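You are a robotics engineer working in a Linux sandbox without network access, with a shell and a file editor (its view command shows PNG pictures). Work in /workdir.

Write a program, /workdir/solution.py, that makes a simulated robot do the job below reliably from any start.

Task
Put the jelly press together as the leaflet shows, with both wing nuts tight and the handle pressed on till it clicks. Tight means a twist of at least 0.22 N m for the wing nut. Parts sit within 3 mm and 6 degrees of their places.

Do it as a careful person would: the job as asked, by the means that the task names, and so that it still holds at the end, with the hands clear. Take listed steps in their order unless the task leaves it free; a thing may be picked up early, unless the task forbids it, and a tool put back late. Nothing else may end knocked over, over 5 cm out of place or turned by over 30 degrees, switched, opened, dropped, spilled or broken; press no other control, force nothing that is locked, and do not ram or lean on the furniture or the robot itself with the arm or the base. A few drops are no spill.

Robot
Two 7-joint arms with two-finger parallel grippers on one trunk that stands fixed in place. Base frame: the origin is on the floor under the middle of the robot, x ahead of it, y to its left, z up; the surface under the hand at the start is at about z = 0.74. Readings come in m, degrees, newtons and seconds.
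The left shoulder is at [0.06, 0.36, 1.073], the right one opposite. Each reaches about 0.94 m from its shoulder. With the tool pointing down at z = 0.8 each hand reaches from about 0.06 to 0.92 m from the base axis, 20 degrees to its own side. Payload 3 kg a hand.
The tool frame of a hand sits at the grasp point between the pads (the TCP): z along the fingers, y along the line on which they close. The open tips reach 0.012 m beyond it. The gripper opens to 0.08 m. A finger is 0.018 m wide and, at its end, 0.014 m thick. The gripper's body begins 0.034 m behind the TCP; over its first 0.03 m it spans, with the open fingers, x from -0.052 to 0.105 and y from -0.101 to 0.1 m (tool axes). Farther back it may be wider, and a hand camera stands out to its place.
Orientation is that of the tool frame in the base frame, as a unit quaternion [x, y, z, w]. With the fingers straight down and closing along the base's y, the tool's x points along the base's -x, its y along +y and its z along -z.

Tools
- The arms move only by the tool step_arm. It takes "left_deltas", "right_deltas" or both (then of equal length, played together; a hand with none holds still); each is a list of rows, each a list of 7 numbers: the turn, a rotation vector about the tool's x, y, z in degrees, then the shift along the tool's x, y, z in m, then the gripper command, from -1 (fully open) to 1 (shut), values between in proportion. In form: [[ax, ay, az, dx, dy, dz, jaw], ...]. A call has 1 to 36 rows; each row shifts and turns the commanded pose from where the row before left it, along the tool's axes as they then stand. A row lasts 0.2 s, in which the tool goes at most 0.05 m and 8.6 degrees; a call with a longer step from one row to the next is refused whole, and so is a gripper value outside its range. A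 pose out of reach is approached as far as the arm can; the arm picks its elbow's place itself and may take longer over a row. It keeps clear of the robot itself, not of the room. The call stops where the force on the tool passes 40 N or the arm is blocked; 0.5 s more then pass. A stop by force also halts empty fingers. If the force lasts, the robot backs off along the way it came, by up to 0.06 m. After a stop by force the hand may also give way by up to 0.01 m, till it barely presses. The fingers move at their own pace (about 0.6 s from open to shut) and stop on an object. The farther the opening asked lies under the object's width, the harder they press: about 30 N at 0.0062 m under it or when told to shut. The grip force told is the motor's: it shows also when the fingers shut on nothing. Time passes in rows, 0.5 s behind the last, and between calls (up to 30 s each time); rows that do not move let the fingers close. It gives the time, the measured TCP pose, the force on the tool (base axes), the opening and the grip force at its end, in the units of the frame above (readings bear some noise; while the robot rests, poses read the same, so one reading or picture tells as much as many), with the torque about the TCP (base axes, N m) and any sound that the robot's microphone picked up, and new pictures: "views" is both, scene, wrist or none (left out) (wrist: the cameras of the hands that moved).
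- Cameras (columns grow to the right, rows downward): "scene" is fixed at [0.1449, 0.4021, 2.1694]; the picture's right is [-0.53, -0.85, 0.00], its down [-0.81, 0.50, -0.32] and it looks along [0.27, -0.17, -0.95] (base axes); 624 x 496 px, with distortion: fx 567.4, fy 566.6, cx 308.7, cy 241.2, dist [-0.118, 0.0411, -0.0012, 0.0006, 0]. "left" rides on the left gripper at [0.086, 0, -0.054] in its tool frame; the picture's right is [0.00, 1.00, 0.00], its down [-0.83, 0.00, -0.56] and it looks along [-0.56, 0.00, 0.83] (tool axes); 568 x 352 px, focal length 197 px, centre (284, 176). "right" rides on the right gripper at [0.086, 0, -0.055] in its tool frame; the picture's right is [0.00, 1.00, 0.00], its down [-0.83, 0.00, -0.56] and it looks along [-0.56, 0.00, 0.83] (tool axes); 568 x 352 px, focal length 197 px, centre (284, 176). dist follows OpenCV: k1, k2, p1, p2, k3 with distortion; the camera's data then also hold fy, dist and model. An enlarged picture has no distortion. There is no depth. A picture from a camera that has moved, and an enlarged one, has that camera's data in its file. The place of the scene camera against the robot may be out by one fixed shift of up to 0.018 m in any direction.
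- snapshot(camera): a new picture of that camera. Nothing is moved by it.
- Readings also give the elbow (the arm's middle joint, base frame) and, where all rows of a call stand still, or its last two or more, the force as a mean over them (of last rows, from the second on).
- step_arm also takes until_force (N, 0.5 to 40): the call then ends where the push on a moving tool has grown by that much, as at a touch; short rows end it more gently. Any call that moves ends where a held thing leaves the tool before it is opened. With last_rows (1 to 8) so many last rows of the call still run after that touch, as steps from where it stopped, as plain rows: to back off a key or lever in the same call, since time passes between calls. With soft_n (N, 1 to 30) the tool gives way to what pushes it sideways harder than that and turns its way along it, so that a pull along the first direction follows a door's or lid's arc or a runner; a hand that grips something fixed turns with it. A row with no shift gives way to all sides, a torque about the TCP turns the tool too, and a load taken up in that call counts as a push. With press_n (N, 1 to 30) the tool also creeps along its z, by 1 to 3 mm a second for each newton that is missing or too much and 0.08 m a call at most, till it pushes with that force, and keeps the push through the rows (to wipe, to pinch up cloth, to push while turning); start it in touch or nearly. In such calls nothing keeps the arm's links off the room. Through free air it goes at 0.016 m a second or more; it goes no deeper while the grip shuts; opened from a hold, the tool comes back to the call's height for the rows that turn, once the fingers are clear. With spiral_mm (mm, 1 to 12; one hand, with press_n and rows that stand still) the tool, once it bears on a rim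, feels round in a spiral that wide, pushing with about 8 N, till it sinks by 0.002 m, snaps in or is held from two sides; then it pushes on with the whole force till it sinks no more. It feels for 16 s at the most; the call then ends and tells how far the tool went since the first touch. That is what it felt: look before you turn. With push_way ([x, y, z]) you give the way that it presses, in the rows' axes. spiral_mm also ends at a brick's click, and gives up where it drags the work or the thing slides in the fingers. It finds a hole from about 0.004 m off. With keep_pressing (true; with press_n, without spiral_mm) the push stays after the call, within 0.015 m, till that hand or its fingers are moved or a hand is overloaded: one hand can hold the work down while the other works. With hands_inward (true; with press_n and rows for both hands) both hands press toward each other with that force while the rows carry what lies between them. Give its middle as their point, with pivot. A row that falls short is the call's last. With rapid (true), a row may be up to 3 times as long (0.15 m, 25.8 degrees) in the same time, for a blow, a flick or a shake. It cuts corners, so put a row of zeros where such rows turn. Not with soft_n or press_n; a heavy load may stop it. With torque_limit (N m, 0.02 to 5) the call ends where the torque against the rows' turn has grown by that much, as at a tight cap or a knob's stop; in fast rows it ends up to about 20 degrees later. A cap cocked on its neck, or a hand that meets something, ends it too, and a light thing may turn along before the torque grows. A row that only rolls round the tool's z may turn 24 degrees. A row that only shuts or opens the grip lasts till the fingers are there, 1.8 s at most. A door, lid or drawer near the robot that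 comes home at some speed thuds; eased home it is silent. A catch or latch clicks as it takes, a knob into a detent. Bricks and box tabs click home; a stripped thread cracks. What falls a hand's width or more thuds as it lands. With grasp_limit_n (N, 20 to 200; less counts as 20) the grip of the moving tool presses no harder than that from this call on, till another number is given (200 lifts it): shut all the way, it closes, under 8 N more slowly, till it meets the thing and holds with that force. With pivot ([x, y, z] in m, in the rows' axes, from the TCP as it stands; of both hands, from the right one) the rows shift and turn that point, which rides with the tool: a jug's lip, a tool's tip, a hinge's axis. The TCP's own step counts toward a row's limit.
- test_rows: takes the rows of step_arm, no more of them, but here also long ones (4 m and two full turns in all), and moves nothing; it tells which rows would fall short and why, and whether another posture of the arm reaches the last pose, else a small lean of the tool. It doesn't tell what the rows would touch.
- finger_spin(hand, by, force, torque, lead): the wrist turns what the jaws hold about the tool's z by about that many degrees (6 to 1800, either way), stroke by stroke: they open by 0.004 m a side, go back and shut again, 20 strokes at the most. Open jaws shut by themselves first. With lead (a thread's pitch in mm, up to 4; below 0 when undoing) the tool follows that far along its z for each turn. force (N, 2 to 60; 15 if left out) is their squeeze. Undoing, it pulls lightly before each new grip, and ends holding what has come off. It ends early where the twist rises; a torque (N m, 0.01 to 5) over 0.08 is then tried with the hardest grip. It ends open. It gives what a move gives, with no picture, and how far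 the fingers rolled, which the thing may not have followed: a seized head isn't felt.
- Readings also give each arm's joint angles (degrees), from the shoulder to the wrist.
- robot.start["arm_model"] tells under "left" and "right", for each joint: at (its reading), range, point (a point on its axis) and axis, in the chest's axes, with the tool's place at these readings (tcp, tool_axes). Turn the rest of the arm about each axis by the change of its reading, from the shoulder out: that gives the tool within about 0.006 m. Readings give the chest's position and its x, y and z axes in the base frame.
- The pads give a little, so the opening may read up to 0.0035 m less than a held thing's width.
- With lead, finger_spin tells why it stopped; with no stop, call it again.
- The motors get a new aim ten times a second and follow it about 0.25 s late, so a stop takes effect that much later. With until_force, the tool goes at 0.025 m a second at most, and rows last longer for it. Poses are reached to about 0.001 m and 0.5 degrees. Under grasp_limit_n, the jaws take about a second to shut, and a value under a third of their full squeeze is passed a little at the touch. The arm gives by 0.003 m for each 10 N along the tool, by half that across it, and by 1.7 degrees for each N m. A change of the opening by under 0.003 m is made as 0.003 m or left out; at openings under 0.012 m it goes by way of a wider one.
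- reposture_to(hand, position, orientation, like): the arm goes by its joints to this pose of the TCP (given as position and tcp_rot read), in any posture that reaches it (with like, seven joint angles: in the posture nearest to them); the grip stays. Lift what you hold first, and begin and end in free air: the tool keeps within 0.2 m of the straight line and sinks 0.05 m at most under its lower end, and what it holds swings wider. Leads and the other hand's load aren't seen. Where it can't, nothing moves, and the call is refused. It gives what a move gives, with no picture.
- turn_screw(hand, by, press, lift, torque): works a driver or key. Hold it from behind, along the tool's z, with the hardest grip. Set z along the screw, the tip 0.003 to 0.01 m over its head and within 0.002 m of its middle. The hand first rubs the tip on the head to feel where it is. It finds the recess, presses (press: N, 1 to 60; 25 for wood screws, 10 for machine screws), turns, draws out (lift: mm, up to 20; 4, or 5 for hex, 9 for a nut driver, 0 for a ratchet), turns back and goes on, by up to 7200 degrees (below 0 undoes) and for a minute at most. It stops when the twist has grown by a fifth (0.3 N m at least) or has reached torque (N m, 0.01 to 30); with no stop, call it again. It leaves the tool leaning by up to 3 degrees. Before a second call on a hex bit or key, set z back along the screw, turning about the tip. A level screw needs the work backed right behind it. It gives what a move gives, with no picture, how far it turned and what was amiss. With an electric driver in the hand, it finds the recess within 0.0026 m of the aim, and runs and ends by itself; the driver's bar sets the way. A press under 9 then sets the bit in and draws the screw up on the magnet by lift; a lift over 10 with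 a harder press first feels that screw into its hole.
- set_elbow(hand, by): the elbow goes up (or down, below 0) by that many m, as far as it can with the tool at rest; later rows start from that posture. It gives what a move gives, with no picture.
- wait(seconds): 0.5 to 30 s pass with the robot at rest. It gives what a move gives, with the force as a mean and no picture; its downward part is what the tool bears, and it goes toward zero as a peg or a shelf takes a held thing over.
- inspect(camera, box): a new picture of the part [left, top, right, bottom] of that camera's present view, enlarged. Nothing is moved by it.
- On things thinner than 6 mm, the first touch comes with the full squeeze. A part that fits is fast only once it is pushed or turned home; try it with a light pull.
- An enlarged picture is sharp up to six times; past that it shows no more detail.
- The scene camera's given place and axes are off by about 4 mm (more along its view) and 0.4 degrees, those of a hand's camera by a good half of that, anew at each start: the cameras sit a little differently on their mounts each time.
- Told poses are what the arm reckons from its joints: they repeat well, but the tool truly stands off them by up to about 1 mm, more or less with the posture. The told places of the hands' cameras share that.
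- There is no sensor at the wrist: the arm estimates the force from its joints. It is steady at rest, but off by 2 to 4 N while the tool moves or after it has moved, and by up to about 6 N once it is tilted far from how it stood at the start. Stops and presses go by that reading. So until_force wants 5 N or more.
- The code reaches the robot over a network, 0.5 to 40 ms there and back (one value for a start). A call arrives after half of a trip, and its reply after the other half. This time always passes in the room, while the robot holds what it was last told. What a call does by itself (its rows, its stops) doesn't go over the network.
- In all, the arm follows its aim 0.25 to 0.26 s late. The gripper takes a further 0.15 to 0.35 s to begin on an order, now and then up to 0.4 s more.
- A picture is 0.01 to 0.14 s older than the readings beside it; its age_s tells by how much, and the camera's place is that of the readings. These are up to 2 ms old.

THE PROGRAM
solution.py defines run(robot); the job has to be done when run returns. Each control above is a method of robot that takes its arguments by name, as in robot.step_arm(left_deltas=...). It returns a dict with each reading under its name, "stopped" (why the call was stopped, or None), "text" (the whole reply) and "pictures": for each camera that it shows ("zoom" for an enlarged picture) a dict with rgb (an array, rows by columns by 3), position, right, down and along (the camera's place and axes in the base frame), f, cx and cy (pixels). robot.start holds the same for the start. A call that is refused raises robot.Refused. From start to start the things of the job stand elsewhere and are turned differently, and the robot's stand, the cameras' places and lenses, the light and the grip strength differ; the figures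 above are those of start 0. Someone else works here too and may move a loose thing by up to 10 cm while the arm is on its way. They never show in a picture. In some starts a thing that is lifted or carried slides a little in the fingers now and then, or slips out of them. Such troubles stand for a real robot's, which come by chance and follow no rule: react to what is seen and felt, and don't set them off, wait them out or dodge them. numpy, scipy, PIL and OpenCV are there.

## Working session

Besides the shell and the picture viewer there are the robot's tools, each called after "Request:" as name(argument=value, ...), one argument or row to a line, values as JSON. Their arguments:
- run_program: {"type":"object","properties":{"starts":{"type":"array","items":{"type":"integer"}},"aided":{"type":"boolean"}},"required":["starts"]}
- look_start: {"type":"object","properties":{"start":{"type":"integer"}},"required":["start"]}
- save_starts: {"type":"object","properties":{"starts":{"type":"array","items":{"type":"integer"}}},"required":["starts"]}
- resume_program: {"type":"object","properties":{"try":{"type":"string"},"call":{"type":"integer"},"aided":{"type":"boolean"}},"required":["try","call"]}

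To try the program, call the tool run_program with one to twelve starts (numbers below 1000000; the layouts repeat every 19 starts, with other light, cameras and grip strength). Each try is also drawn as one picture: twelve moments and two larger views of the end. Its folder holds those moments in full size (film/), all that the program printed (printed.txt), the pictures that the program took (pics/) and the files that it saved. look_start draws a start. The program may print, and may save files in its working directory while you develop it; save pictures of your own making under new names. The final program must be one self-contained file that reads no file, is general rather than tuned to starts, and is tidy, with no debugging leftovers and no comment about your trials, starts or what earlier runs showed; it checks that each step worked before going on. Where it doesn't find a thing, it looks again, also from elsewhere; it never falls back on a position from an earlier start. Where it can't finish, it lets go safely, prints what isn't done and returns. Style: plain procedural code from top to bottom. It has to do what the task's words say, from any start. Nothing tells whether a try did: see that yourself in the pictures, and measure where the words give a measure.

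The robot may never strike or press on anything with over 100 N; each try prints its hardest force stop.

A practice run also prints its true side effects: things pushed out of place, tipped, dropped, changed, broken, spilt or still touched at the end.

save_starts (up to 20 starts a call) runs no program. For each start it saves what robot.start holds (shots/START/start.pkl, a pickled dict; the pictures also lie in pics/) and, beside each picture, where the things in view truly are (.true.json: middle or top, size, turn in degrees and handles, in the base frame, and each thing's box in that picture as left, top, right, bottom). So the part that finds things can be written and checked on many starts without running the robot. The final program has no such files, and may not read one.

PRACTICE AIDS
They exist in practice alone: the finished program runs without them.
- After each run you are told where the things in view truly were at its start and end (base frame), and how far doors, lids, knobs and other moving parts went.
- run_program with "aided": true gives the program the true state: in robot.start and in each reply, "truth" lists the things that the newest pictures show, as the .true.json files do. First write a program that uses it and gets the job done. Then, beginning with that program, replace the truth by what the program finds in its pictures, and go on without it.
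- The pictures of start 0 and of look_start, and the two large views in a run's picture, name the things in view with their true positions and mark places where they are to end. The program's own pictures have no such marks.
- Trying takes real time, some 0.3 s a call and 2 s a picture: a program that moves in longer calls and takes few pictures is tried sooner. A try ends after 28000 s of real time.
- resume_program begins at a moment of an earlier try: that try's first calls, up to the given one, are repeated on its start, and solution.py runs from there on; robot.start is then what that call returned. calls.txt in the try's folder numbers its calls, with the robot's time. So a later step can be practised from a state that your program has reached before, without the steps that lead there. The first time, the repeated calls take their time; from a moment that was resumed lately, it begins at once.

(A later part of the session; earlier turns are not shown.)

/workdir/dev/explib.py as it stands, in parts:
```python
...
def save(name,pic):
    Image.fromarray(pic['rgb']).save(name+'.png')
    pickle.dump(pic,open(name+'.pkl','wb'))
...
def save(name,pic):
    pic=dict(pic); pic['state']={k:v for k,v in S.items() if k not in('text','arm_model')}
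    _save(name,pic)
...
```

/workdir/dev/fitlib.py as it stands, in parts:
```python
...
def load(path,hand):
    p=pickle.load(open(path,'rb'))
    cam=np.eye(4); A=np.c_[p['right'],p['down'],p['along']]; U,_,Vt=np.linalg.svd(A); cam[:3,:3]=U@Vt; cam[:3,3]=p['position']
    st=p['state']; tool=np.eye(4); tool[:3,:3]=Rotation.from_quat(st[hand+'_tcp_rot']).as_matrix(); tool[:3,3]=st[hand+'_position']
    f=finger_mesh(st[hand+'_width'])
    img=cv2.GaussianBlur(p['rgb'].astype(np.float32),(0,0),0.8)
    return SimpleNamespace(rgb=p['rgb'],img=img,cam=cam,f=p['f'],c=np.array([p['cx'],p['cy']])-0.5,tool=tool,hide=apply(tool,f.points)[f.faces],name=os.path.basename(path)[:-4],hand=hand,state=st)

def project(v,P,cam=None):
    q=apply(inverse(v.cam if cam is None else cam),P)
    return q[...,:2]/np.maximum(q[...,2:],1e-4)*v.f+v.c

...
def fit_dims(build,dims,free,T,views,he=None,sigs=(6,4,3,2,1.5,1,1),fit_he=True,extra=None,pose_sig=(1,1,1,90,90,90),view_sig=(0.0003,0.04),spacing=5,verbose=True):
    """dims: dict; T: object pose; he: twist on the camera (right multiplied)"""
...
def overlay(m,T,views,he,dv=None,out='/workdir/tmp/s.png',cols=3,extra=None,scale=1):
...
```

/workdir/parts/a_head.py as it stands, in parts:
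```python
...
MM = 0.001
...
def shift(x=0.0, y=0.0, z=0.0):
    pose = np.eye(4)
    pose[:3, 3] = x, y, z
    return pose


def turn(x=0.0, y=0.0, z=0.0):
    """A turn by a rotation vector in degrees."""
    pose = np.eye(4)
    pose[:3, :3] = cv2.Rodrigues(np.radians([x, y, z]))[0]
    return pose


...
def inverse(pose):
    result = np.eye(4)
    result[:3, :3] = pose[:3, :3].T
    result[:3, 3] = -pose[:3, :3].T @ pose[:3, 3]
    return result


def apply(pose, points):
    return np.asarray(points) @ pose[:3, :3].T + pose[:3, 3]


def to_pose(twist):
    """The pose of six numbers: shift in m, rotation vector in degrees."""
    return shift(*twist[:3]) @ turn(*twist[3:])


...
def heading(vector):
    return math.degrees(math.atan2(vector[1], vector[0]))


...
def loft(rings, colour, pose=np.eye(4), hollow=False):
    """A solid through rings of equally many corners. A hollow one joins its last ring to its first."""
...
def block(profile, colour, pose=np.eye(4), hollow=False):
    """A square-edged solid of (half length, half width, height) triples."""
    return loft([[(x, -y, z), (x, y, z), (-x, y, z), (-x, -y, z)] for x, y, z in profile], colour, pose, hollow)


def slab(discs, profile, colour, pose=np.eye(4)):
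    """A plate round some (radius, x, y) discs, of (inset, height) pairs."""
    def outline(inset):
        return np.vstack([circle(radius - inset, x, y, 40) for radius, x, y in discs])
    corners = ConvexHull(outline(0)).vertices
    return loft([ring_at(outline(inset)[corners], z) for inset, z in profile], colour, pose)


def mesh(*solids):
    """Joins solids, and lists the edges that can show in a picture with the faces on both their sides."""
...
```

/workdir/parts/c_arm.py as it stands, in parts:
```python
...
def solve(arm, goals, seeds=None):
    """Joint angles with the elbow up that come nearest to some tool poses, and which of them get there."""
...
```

View /workdir/tmp/s.png

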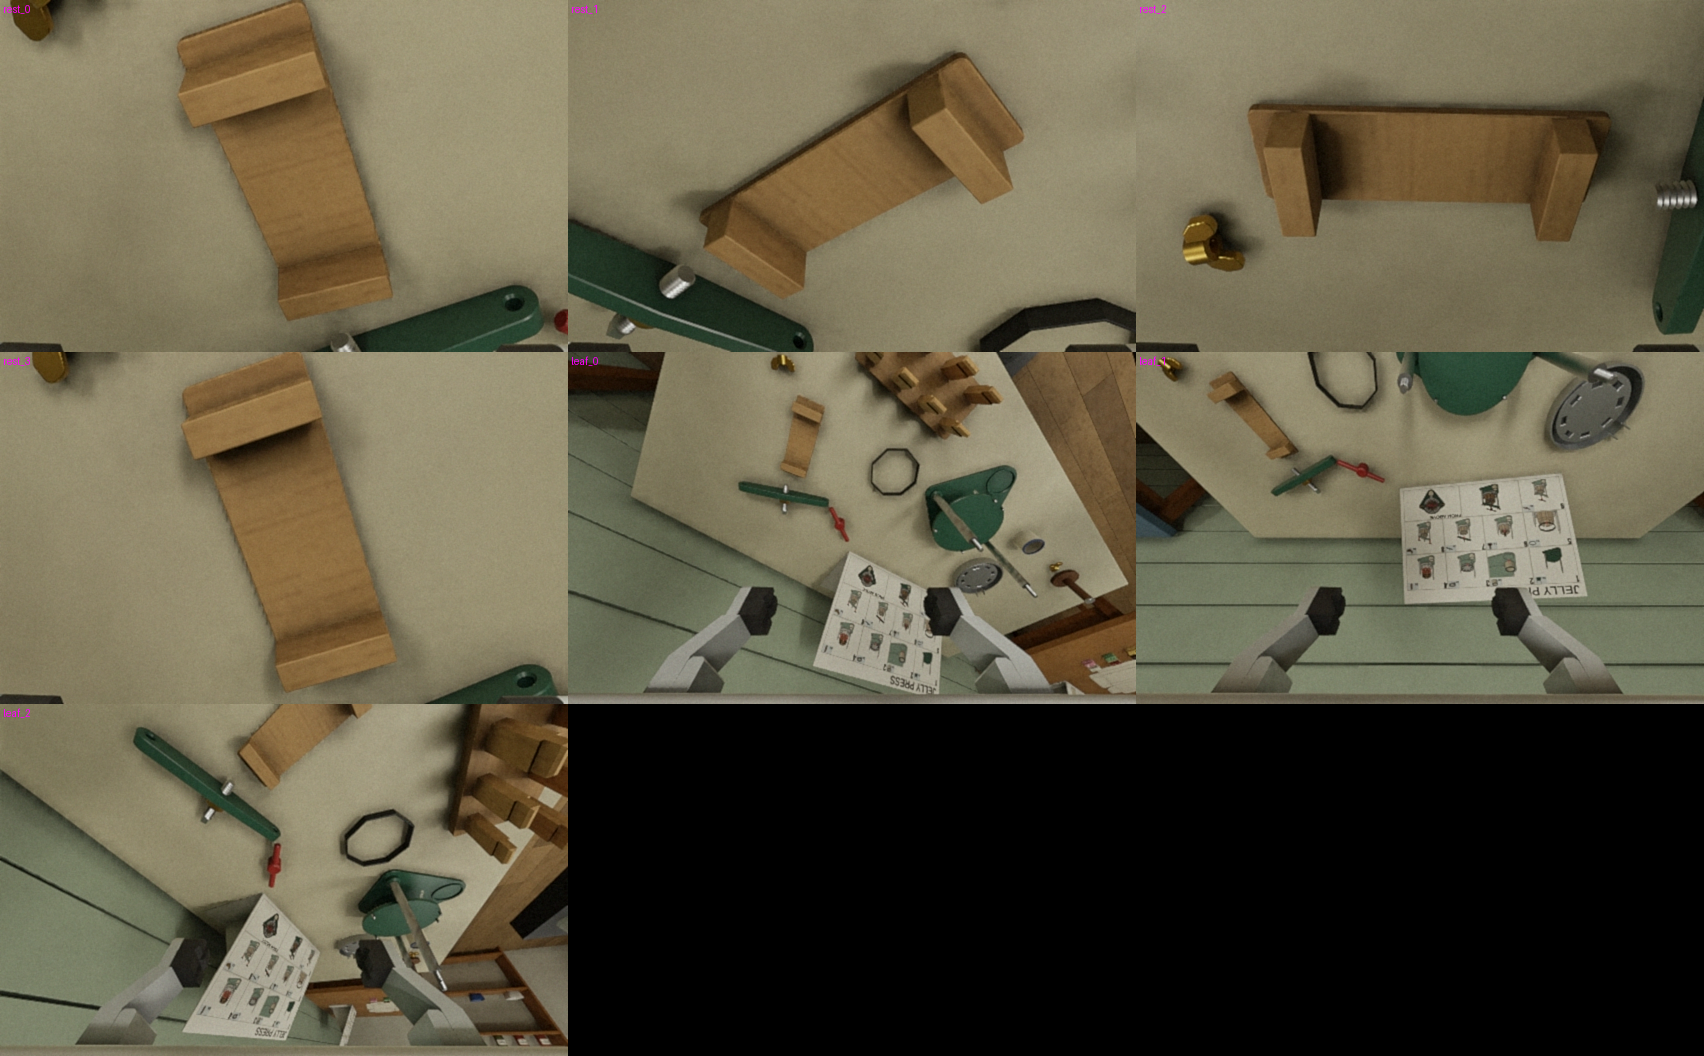

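```bash
cd /workdir/dev; cat > m_misc.py <<'E'
from fitlib import *
def back(v,uv,z):
    r=v.cam[:3,:3]@np.r_[(np.array(uv)-v.c)/v.f,1]; o=v.cam[:3,3]; return o+r*(z-o[2])/r[2]
def tri(vs,uvs):
    A=0;b=0
    for v,uv in zip(vs,uvs):
        r=v.cam[:3,:3]@np.r_[(np.array(uv)-v.c)/v.f,1]; r/=np.linalg.norm(r); M=np.eye(3)-np.outer(r,r); A=A+M; b=b+M@v.cam[:3,3]
    return np.linalg.solve(A,b)
V=[load(f,'right') for f in sorted(glob.glob('/workdir/runs/013_start4/rest_?.pkl'))]
a,b=back(V[2],(1250-1136,106),0.743),back(V[2],(1608-1136,115),0.743)
print(a,b,np.linalg.norm(a-b),heading(b-a))
def rest(d):
    d=SimpleNamespace(**d)
    s=[slab([(d.r,x*(d.l-d.r),y*(d.w-d.r)) for x in(-1,1) for y in(-1,1)],[(0,0),(0,d.t)],'wood')]
    for x in(-1,1): s.append(block([(d.bx,d.by,d.t),(d.bx,d.by,d.h)],'wood',shift(x*d.p*MM)))
    return mesh(*s)
T=shift(*((a+b)/2*[1,1,0]+[0,0,0.74]))@turn(z=heading(b-a))@shift(y=0.026)
T2=shift(*((a+b)/2*[1,1,0]+[0,0,0.74]))@turn(z=heading(b-a))@shift(y=-0.026)
print(T[:3,3],T2[:3,3]); T=min((T,T2),key=lambda T:np.linalg.norm(T[:2,3]-[0.714,-0.342]))
D=dict(r=4,l=76,w=26,t=4,bx=7.5,by=24,h=30,p=58)
d,T,he,dv=fit_dims(rest,D,list(D),T,V,sigs=(12,10,8,6,4,3,2,1.5,1),pose_sig=(1,1,1e-4,1e-3,1e-3,90))
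overlay(rest(d),T,V,he,dv,out='/workdir/tmp/o1.png',cols=4)
V=[load(f,'right') for f in sorted(glob.glob('/workdir/runs/013_start4/leaf_?.pkl'))]
p0=back(V[1],(1401-1136,489-352),0.741);p1=back(V[1],(1562-1136,475-352),0.741)
top=tri([V[0],V[1],V[2]],[(814-568,665-352),(1404-1136,603-352),(183,1031-704)])
bk=back(V[2],(186,913-704),0.74)
print(p0,p1,np.linalg.norm(p1-p0),top,bk)
def leaf(d):
    d=SimpleNamespace(**d)
    return mesh(loft([[(0,y,0),(d.b,y,0),(d.x,y,d.h)] for y in (d.w,-d.w)],'paper'))
T=shift(*((p0+p1)/2*[1,1,0]+[0,0,0.74]))@turn(z=heading(p1-p0)-90)
q=apply(inverse(T),top)*1000; print(q,apply(inverse(T),bk))
D=dict(w=np.linalg.norm(p1-p0)*500,x=q[0],h=q[2],b=200)
d,T,he,dv=fit_dims(leaf,D,['w','x','h'],T,V,he,sigs=(3,2,1.5,1),pose_sig=(1,1,1e-4,1e-3,1e-3,90),fit_he=False)
overlay(leaf(d),T,V,he,dv,out='/workdir/tmp/o2.png',cols=3)
a,b=Image.open('/workdir/tmp/o1.png'),Image.open('/workdir/tmp/o2.png'); S=Image.new('RGB',(1704,704)); S.paste(a,(0,0)); S.paste(b,(0,352)); S.save('/workdir/tmp/s.png')
E
python m_misc.py
```

```text
[ 0.63452864 -0.33425304  0.743     ] [ 0.78231435 -0.28610209  0.743     ] 0.1554320729143857 18.046441081111507
[ 0.70036701 -0.28545661  0.74      ] [ 0.71647598 -0.33489851  0.74      ]
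r=3.96(0.66)  l=79.18(0.56)  w=27.64(0.21)  t=4.34(0.22)  bx=7.71(0.08)  by=27.54(0.21)  h=28.49(0.31)  p=59.37(0.42)
inl 0.77 pose [ 717.01 -334.11  739.99    0.      0.     18.28] he [ 0.88 -1.2   0.17  0.24 -0.05 -0.06]
view dev mm [0.21 0.15 0.32 0.24]
[ 0.89861604 -0.0496787   0.741     ] [0.85447008 0.37361738 0.741     ] 0.4255918659397411 [ 1.03697704 -0.03615424  1.00563125] [ 1.13787776 -0.03301978  0.74      ]
[ 139.0175037  -213.69639405  265.63125491] [ 0.23969906 -0.22104511  0.        ]
w=210.64(0.89)  x=144.93(1.49)  h=263.77(0.82)
inl 0.78 pose [868.93 155.29 740.     0.     0.     6.54] he [ 0.88 -1.2   0.17  0.24 -0.05 -0.06]
view dev mm [0.04 0.06 0.03]
```

View /workdir/tmp/s.png

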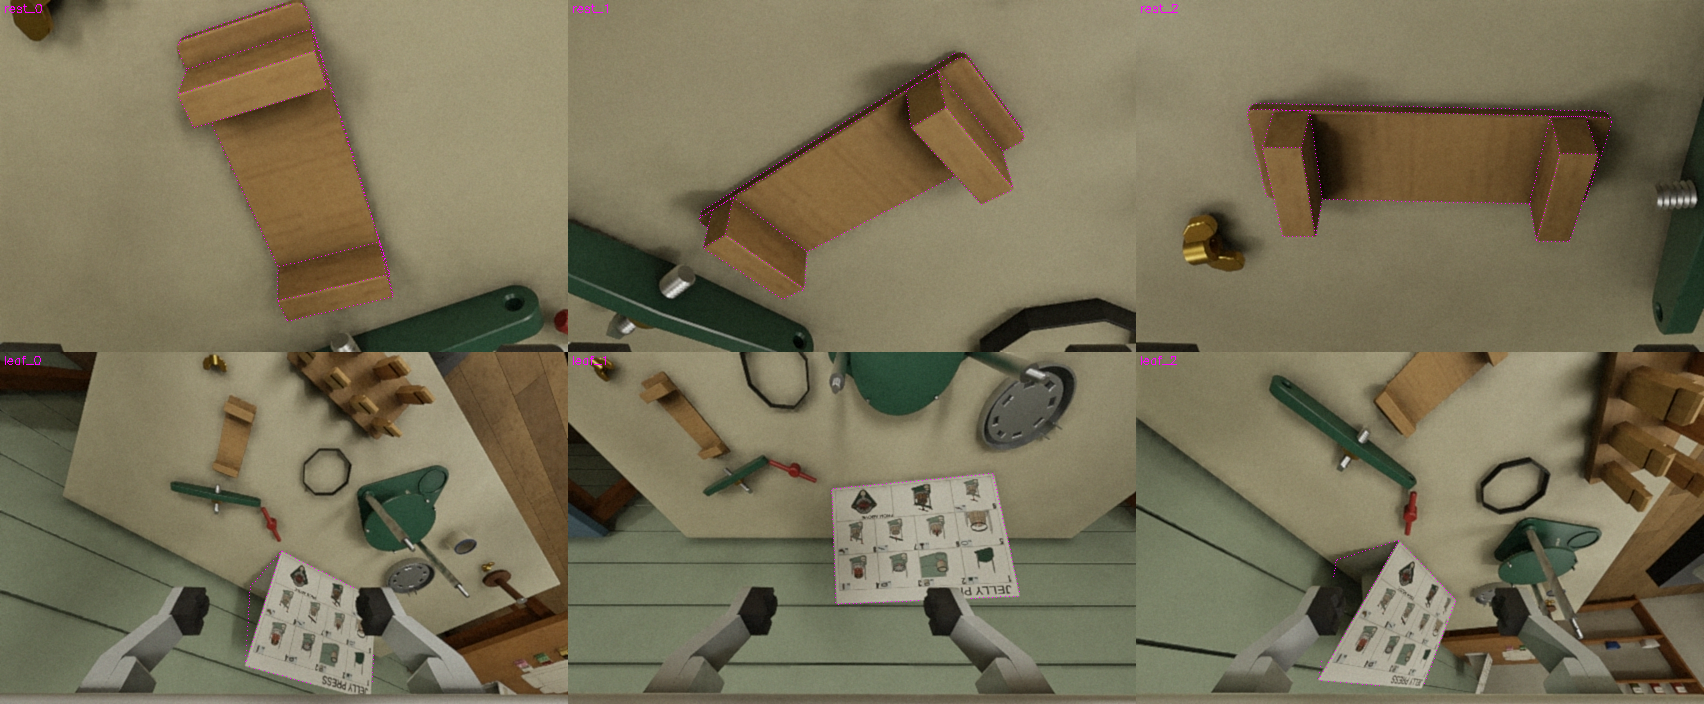

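```bash
cd /workdir/dev; cat > m_pads.py <<'E'
import fitlib
from fitlib import *
def wire(lines):
    P=np.array(lines,float).reshape(-1,3)*MM
    return SimpleNamespace(points=P,edges=np.arange(len(P)).reshape(-1,2),faces=np.zeros((0,3),int))
def samples(m,T,v,cam,spacing=5,extra=None):
    W=apply(T,m.points); uv=project(v,W,cam); e=m.edges
    L=np.linalg.norm(uv[e[:,1]]-uv[e[:,0]],axis=1); cs=np.r_[0,np.cumsum(L)]
    s=np.arange(spacing/2,cs[-1],spacing); k=np.searchsorted(cs,s)-1; t=(s-cs[k])/L[k]
    e=e[k]; P=W[e[:,0]]*(1-t[:,None])+W[e[:,1]]*t[:,None]
    d=uv[e[:,1]]-uv[e[:,0]]; n=np.c_[d[:,1],-d[:,0]]/L[k,None]
    p=project(v,P,cam); h,w=v.rgb.shape[:2]
    ok=(p[:,0]>3)&(p[:,0]<w-4)&(p[:,1]>3)&(p[:,1]<h-4)
    return e[ok],t[ok],n[ok],p[ok]
fitlib.samples=samples
def pads(d):
    d=SimpleNamespace(**d); L=[]
    for s in(1,-1):
        L+=[[(d.hw,s*41.5,d.tip),(d.hw,s*47,d.tip)],[(d.hw,s*d.yo,9),(d.hw,s*d.yo,d.rear+1)],[(-d.hw,s*42.3,d.rear),(-d.hw,s*46,d.rear)],
            [(d.hw-1,s*d.yi,d.rear),(1-d.hw,s*d.yi,d.rear)],[(d.hw,s*(d.yi+.5),d.rear),(d.hw,s*(d.yo-.5),d.rear)]]
    return wire(L)
V=[]
for f in sorted(glob.glob('/workdir/runs/01[23]_*/f_*.pkl')):
    v=load(f,'left' if 'f_left' in f else 'right'); v.cam=inverse(v.tool)@v.cam; V.append(v)
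D=dict(hw=8.75,tip=12,yo=50.3,rear=-6.5,yi=47)
if __name__=='__main__':
    for v in V[:4]: print(np.round(v.cam[:3,3]*1000,2),v.f,v.state[v.hand+'_width'])
    overlay(pads(D),np.eye(4),V[:4],np.zeros(6),cols=2,scale=1.6)
E
python m_pads.py
```

```text
[ 86.69   1.28 -53.77] 400.1 0.08
[ 84.62  -0.76 -54.56] 400.1 0.08
[ 85.69  -0.91 -54.07] 400.1 0.0799
[ 85.81   0.57 -54.53] 400.1 0.0799
```

View /workdir/tmp/s.png

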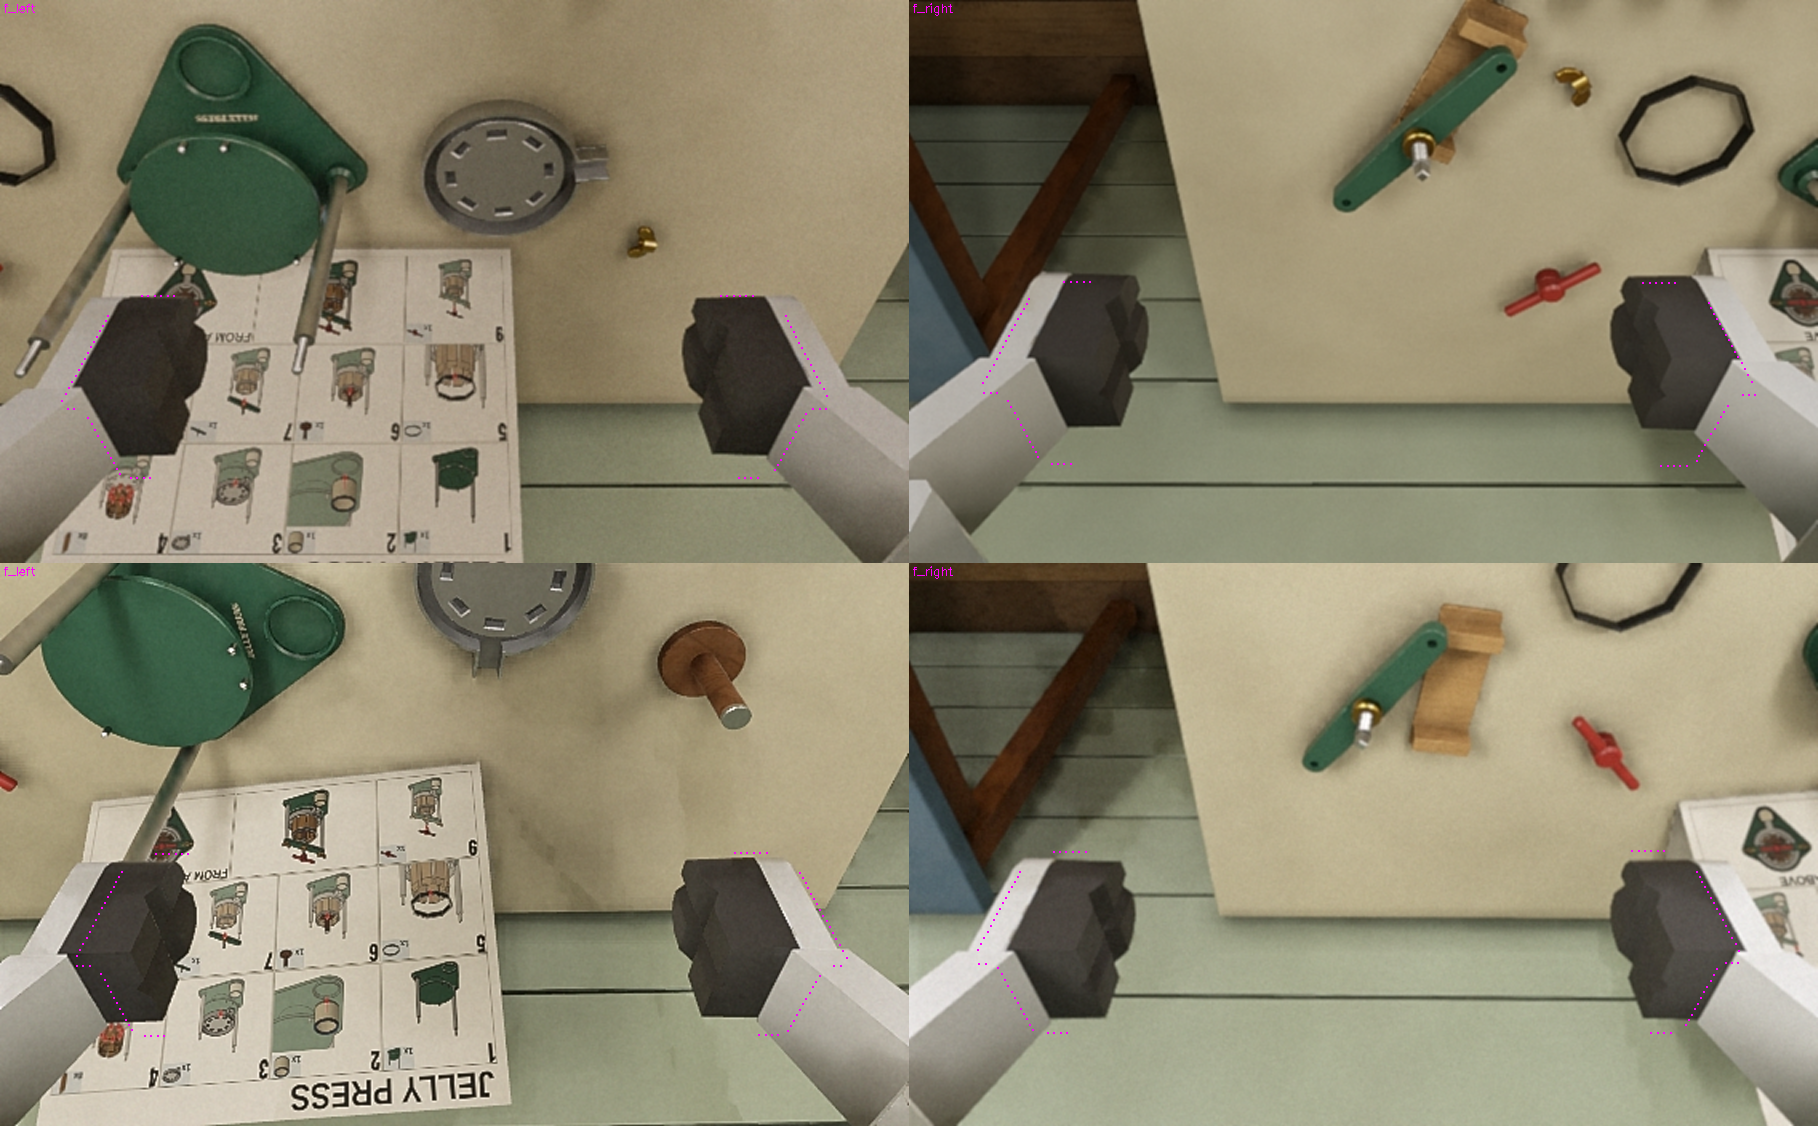

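```bash
cd /workdir/dev; cat > m_pads2.py <<'E'
from m_pads import *
V=list(V)
for f in sorted(glob.glob('/workdir/runs/010_start4/fing_*.pkl')): pass
# start pictures
W=[]
for s in range(19):
    d=pickle.load(open(f'/workdir/shots/{s}/start.pkl','rb'))
    for h in('left','right'):
        p=dict(d['pictures'][h]); p['state']=d; pickle.dump(p,open('/tmp/x.pkl','wb')); v=load('/tmp/x.pkl',h); v.cam=inverse(v.tool)@v.cam; v.name=f'{s}{h}'; W.append(v)
def coarse(v,m):
    e,t,n,p=samples(m,np.eye(4),v,v.cam,3)
    mid=np.where(p[:,:1]<v.c[0],project(v,np.array([0.002,-0.044,-0.001])),project(v,np.array([0.002,0.044,-0.001])))
    n=n*np.sign(np.sum((p-mid)*n,1))[:,None]
    g=np.log(cv2.GaussianBlur(v.rgb.mean(2).astype(np.float32),(0,0),1.5)+10); best=(-1,)
    for dx in np.arange(-5,5.1,.4):
      for dy in np.arange(-5,5.1,.4):
        for dz in np.arange(-4,4.1,1):
            cam=v.cam@shift(dx*MM,dy*MM,dz*MM); P=m.points[e[:,0]]*(1-t[:,None])+m.points[e[:,1]]*t[:,None]
            q=project(v,P,cam); k=v.f/130
            s=(cv2.remap(g,(q+k*n)[None].astype(np.float32),None,1)-cv2.remap(g,(q-k*n)[None].astype(np.float32),None,1)).mean()
            if s>best[0]: best=(s,np.array([dx,dy,dz,0,0,0])*MM)
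    return best
D=dict(hw=8.75,tip=12,yo=48.5,rear=-5,yi=45.8)
m=pads(D)
import copy
A=V+W; C=[coarse(v,m)[1] for v in A]
pickle.dump((A,C),open('/tmp/pads.pkl','wb'))
print(np.mean(C,0)*1e3,np.std(C,0)*1e3)
E
python m_pads2.py; cat > m_pads3.py <<'E'
from m_pads import *
import copy
A,C=pickle.load(open('/tmp/pads.pkl','rb'))
B=[]
for v,c in zip(A,C):
    v=copy.copy(v); v.cam0=v.cam; v.cam=v.cam@to_pose(c); B.append(v)
D=dict(hw=8.75,tip=12,yo=48.5,rear=-5,yi=45.8)
d,T,he,dv=fit_dims(pads,D,['hw','yo','rear','yi'],np.eye(4),B[:18],sigs=(3,2,1.5,1,1),fit_he=False,pose_sig=(1e-6,)*3+(1e-4,)*3,view_sig=(0.01,0.2),spacing=2)
overlay(pads(d),T,B[:6],he,dv,cols=2,scale=1.6)
off=np.array([(v.cam@to_pose(x))[:3,3]-v.cam0[:3,3] for v,x in zip(B,dv)])*1e3
print(off.mean(0),off.std(0),dv[:,3:].mean(0),dv[:,3:].std(0))
d2,T,he,dv=fit_dims(pads,d,[],np.eye(4),B[18:],sigs=(2,1.5,1,1),fit_he=False,pose_sig=(1e-6,)*3+(1e-4,)*3,view_sig=(0.01,0.2),spacing=1.5,verbose=False)
off2=np.array([(v.cam@to_pose(x))[:3,3]-v.cam0[:3,3] for v,x in zip(B[18:],dv)])*1e3
print(off2.mean(0),off2.std(0),dv[:,3:].mean(0),dv[:,3:].std(0))
for k in (0,1,8,9,27): print(B[18+k].name,off2[k].round(2))
print(off[:2].round(2))
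_,_,he=pickle.load(open('/workdir/tmp/base2.pkl','rb')); print('multi-view start 4 left',B[26].cam0[:3,:3]@he[:3]*1e3,he[3:])
print('start 4 right',B[27].cam0[:3,:3]@[0.88,-1.2,0.17])
E
python m_pads3.py
```

```text
[-0.04285714 -1.1         1.55357143  0.          0.          0.        ] [1.7739038  1.62348831 2.40475454 0.         0.         0.        ]
hw=8.50(0.20)  yo=49.19(0.85)  rear=-3.25(0.31)  yi=47.96(0.84)
inl 0.87 pose [ 0. -0. -0. -0. -0.  0.] he [ 0. -0.  0.  0. -0. -0.]
view dev mm [0.38 0.85 0.27 1.18 1.64 4.46 0.48 0.3  3.02 0.14 0.4  1.17 0.54 1.07
 0.29 4.21 0.9  0.98]
[0.01630563 0.13603291 1.96950906] [2.20741009 1.60265188 3.06228018] [ 0.00217788 -0.0350818  -0.06924607] [0.01124271 0.06829252 0.15210896]
[0.13371774 0.03788421 1.90787437] [2.13198253 1.91308656 2.58181772] [-0.00079926 -0.00926305 -0.02163866] [0.00293615 0.02596014 0.06219981]
0left [-0.04  0.5   0.34]
0right [ 0.72 -2.11 -2.81]
4left [0.14 0.47 4.51]
4right [3.1  0.26 1.73]
13right [-1.13  0.09  2.42]
[[-0.53  0.38  0.45]
 [ 1.05 -2.15 -2.6 ]]
multi-view start 4 left [ 1.61882897 -1.11748278  1.73024635] [-0.10239203  0.2019415  -0.27949089]
start 4 right [0.89643038 0.88151959 0.81402444]
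```

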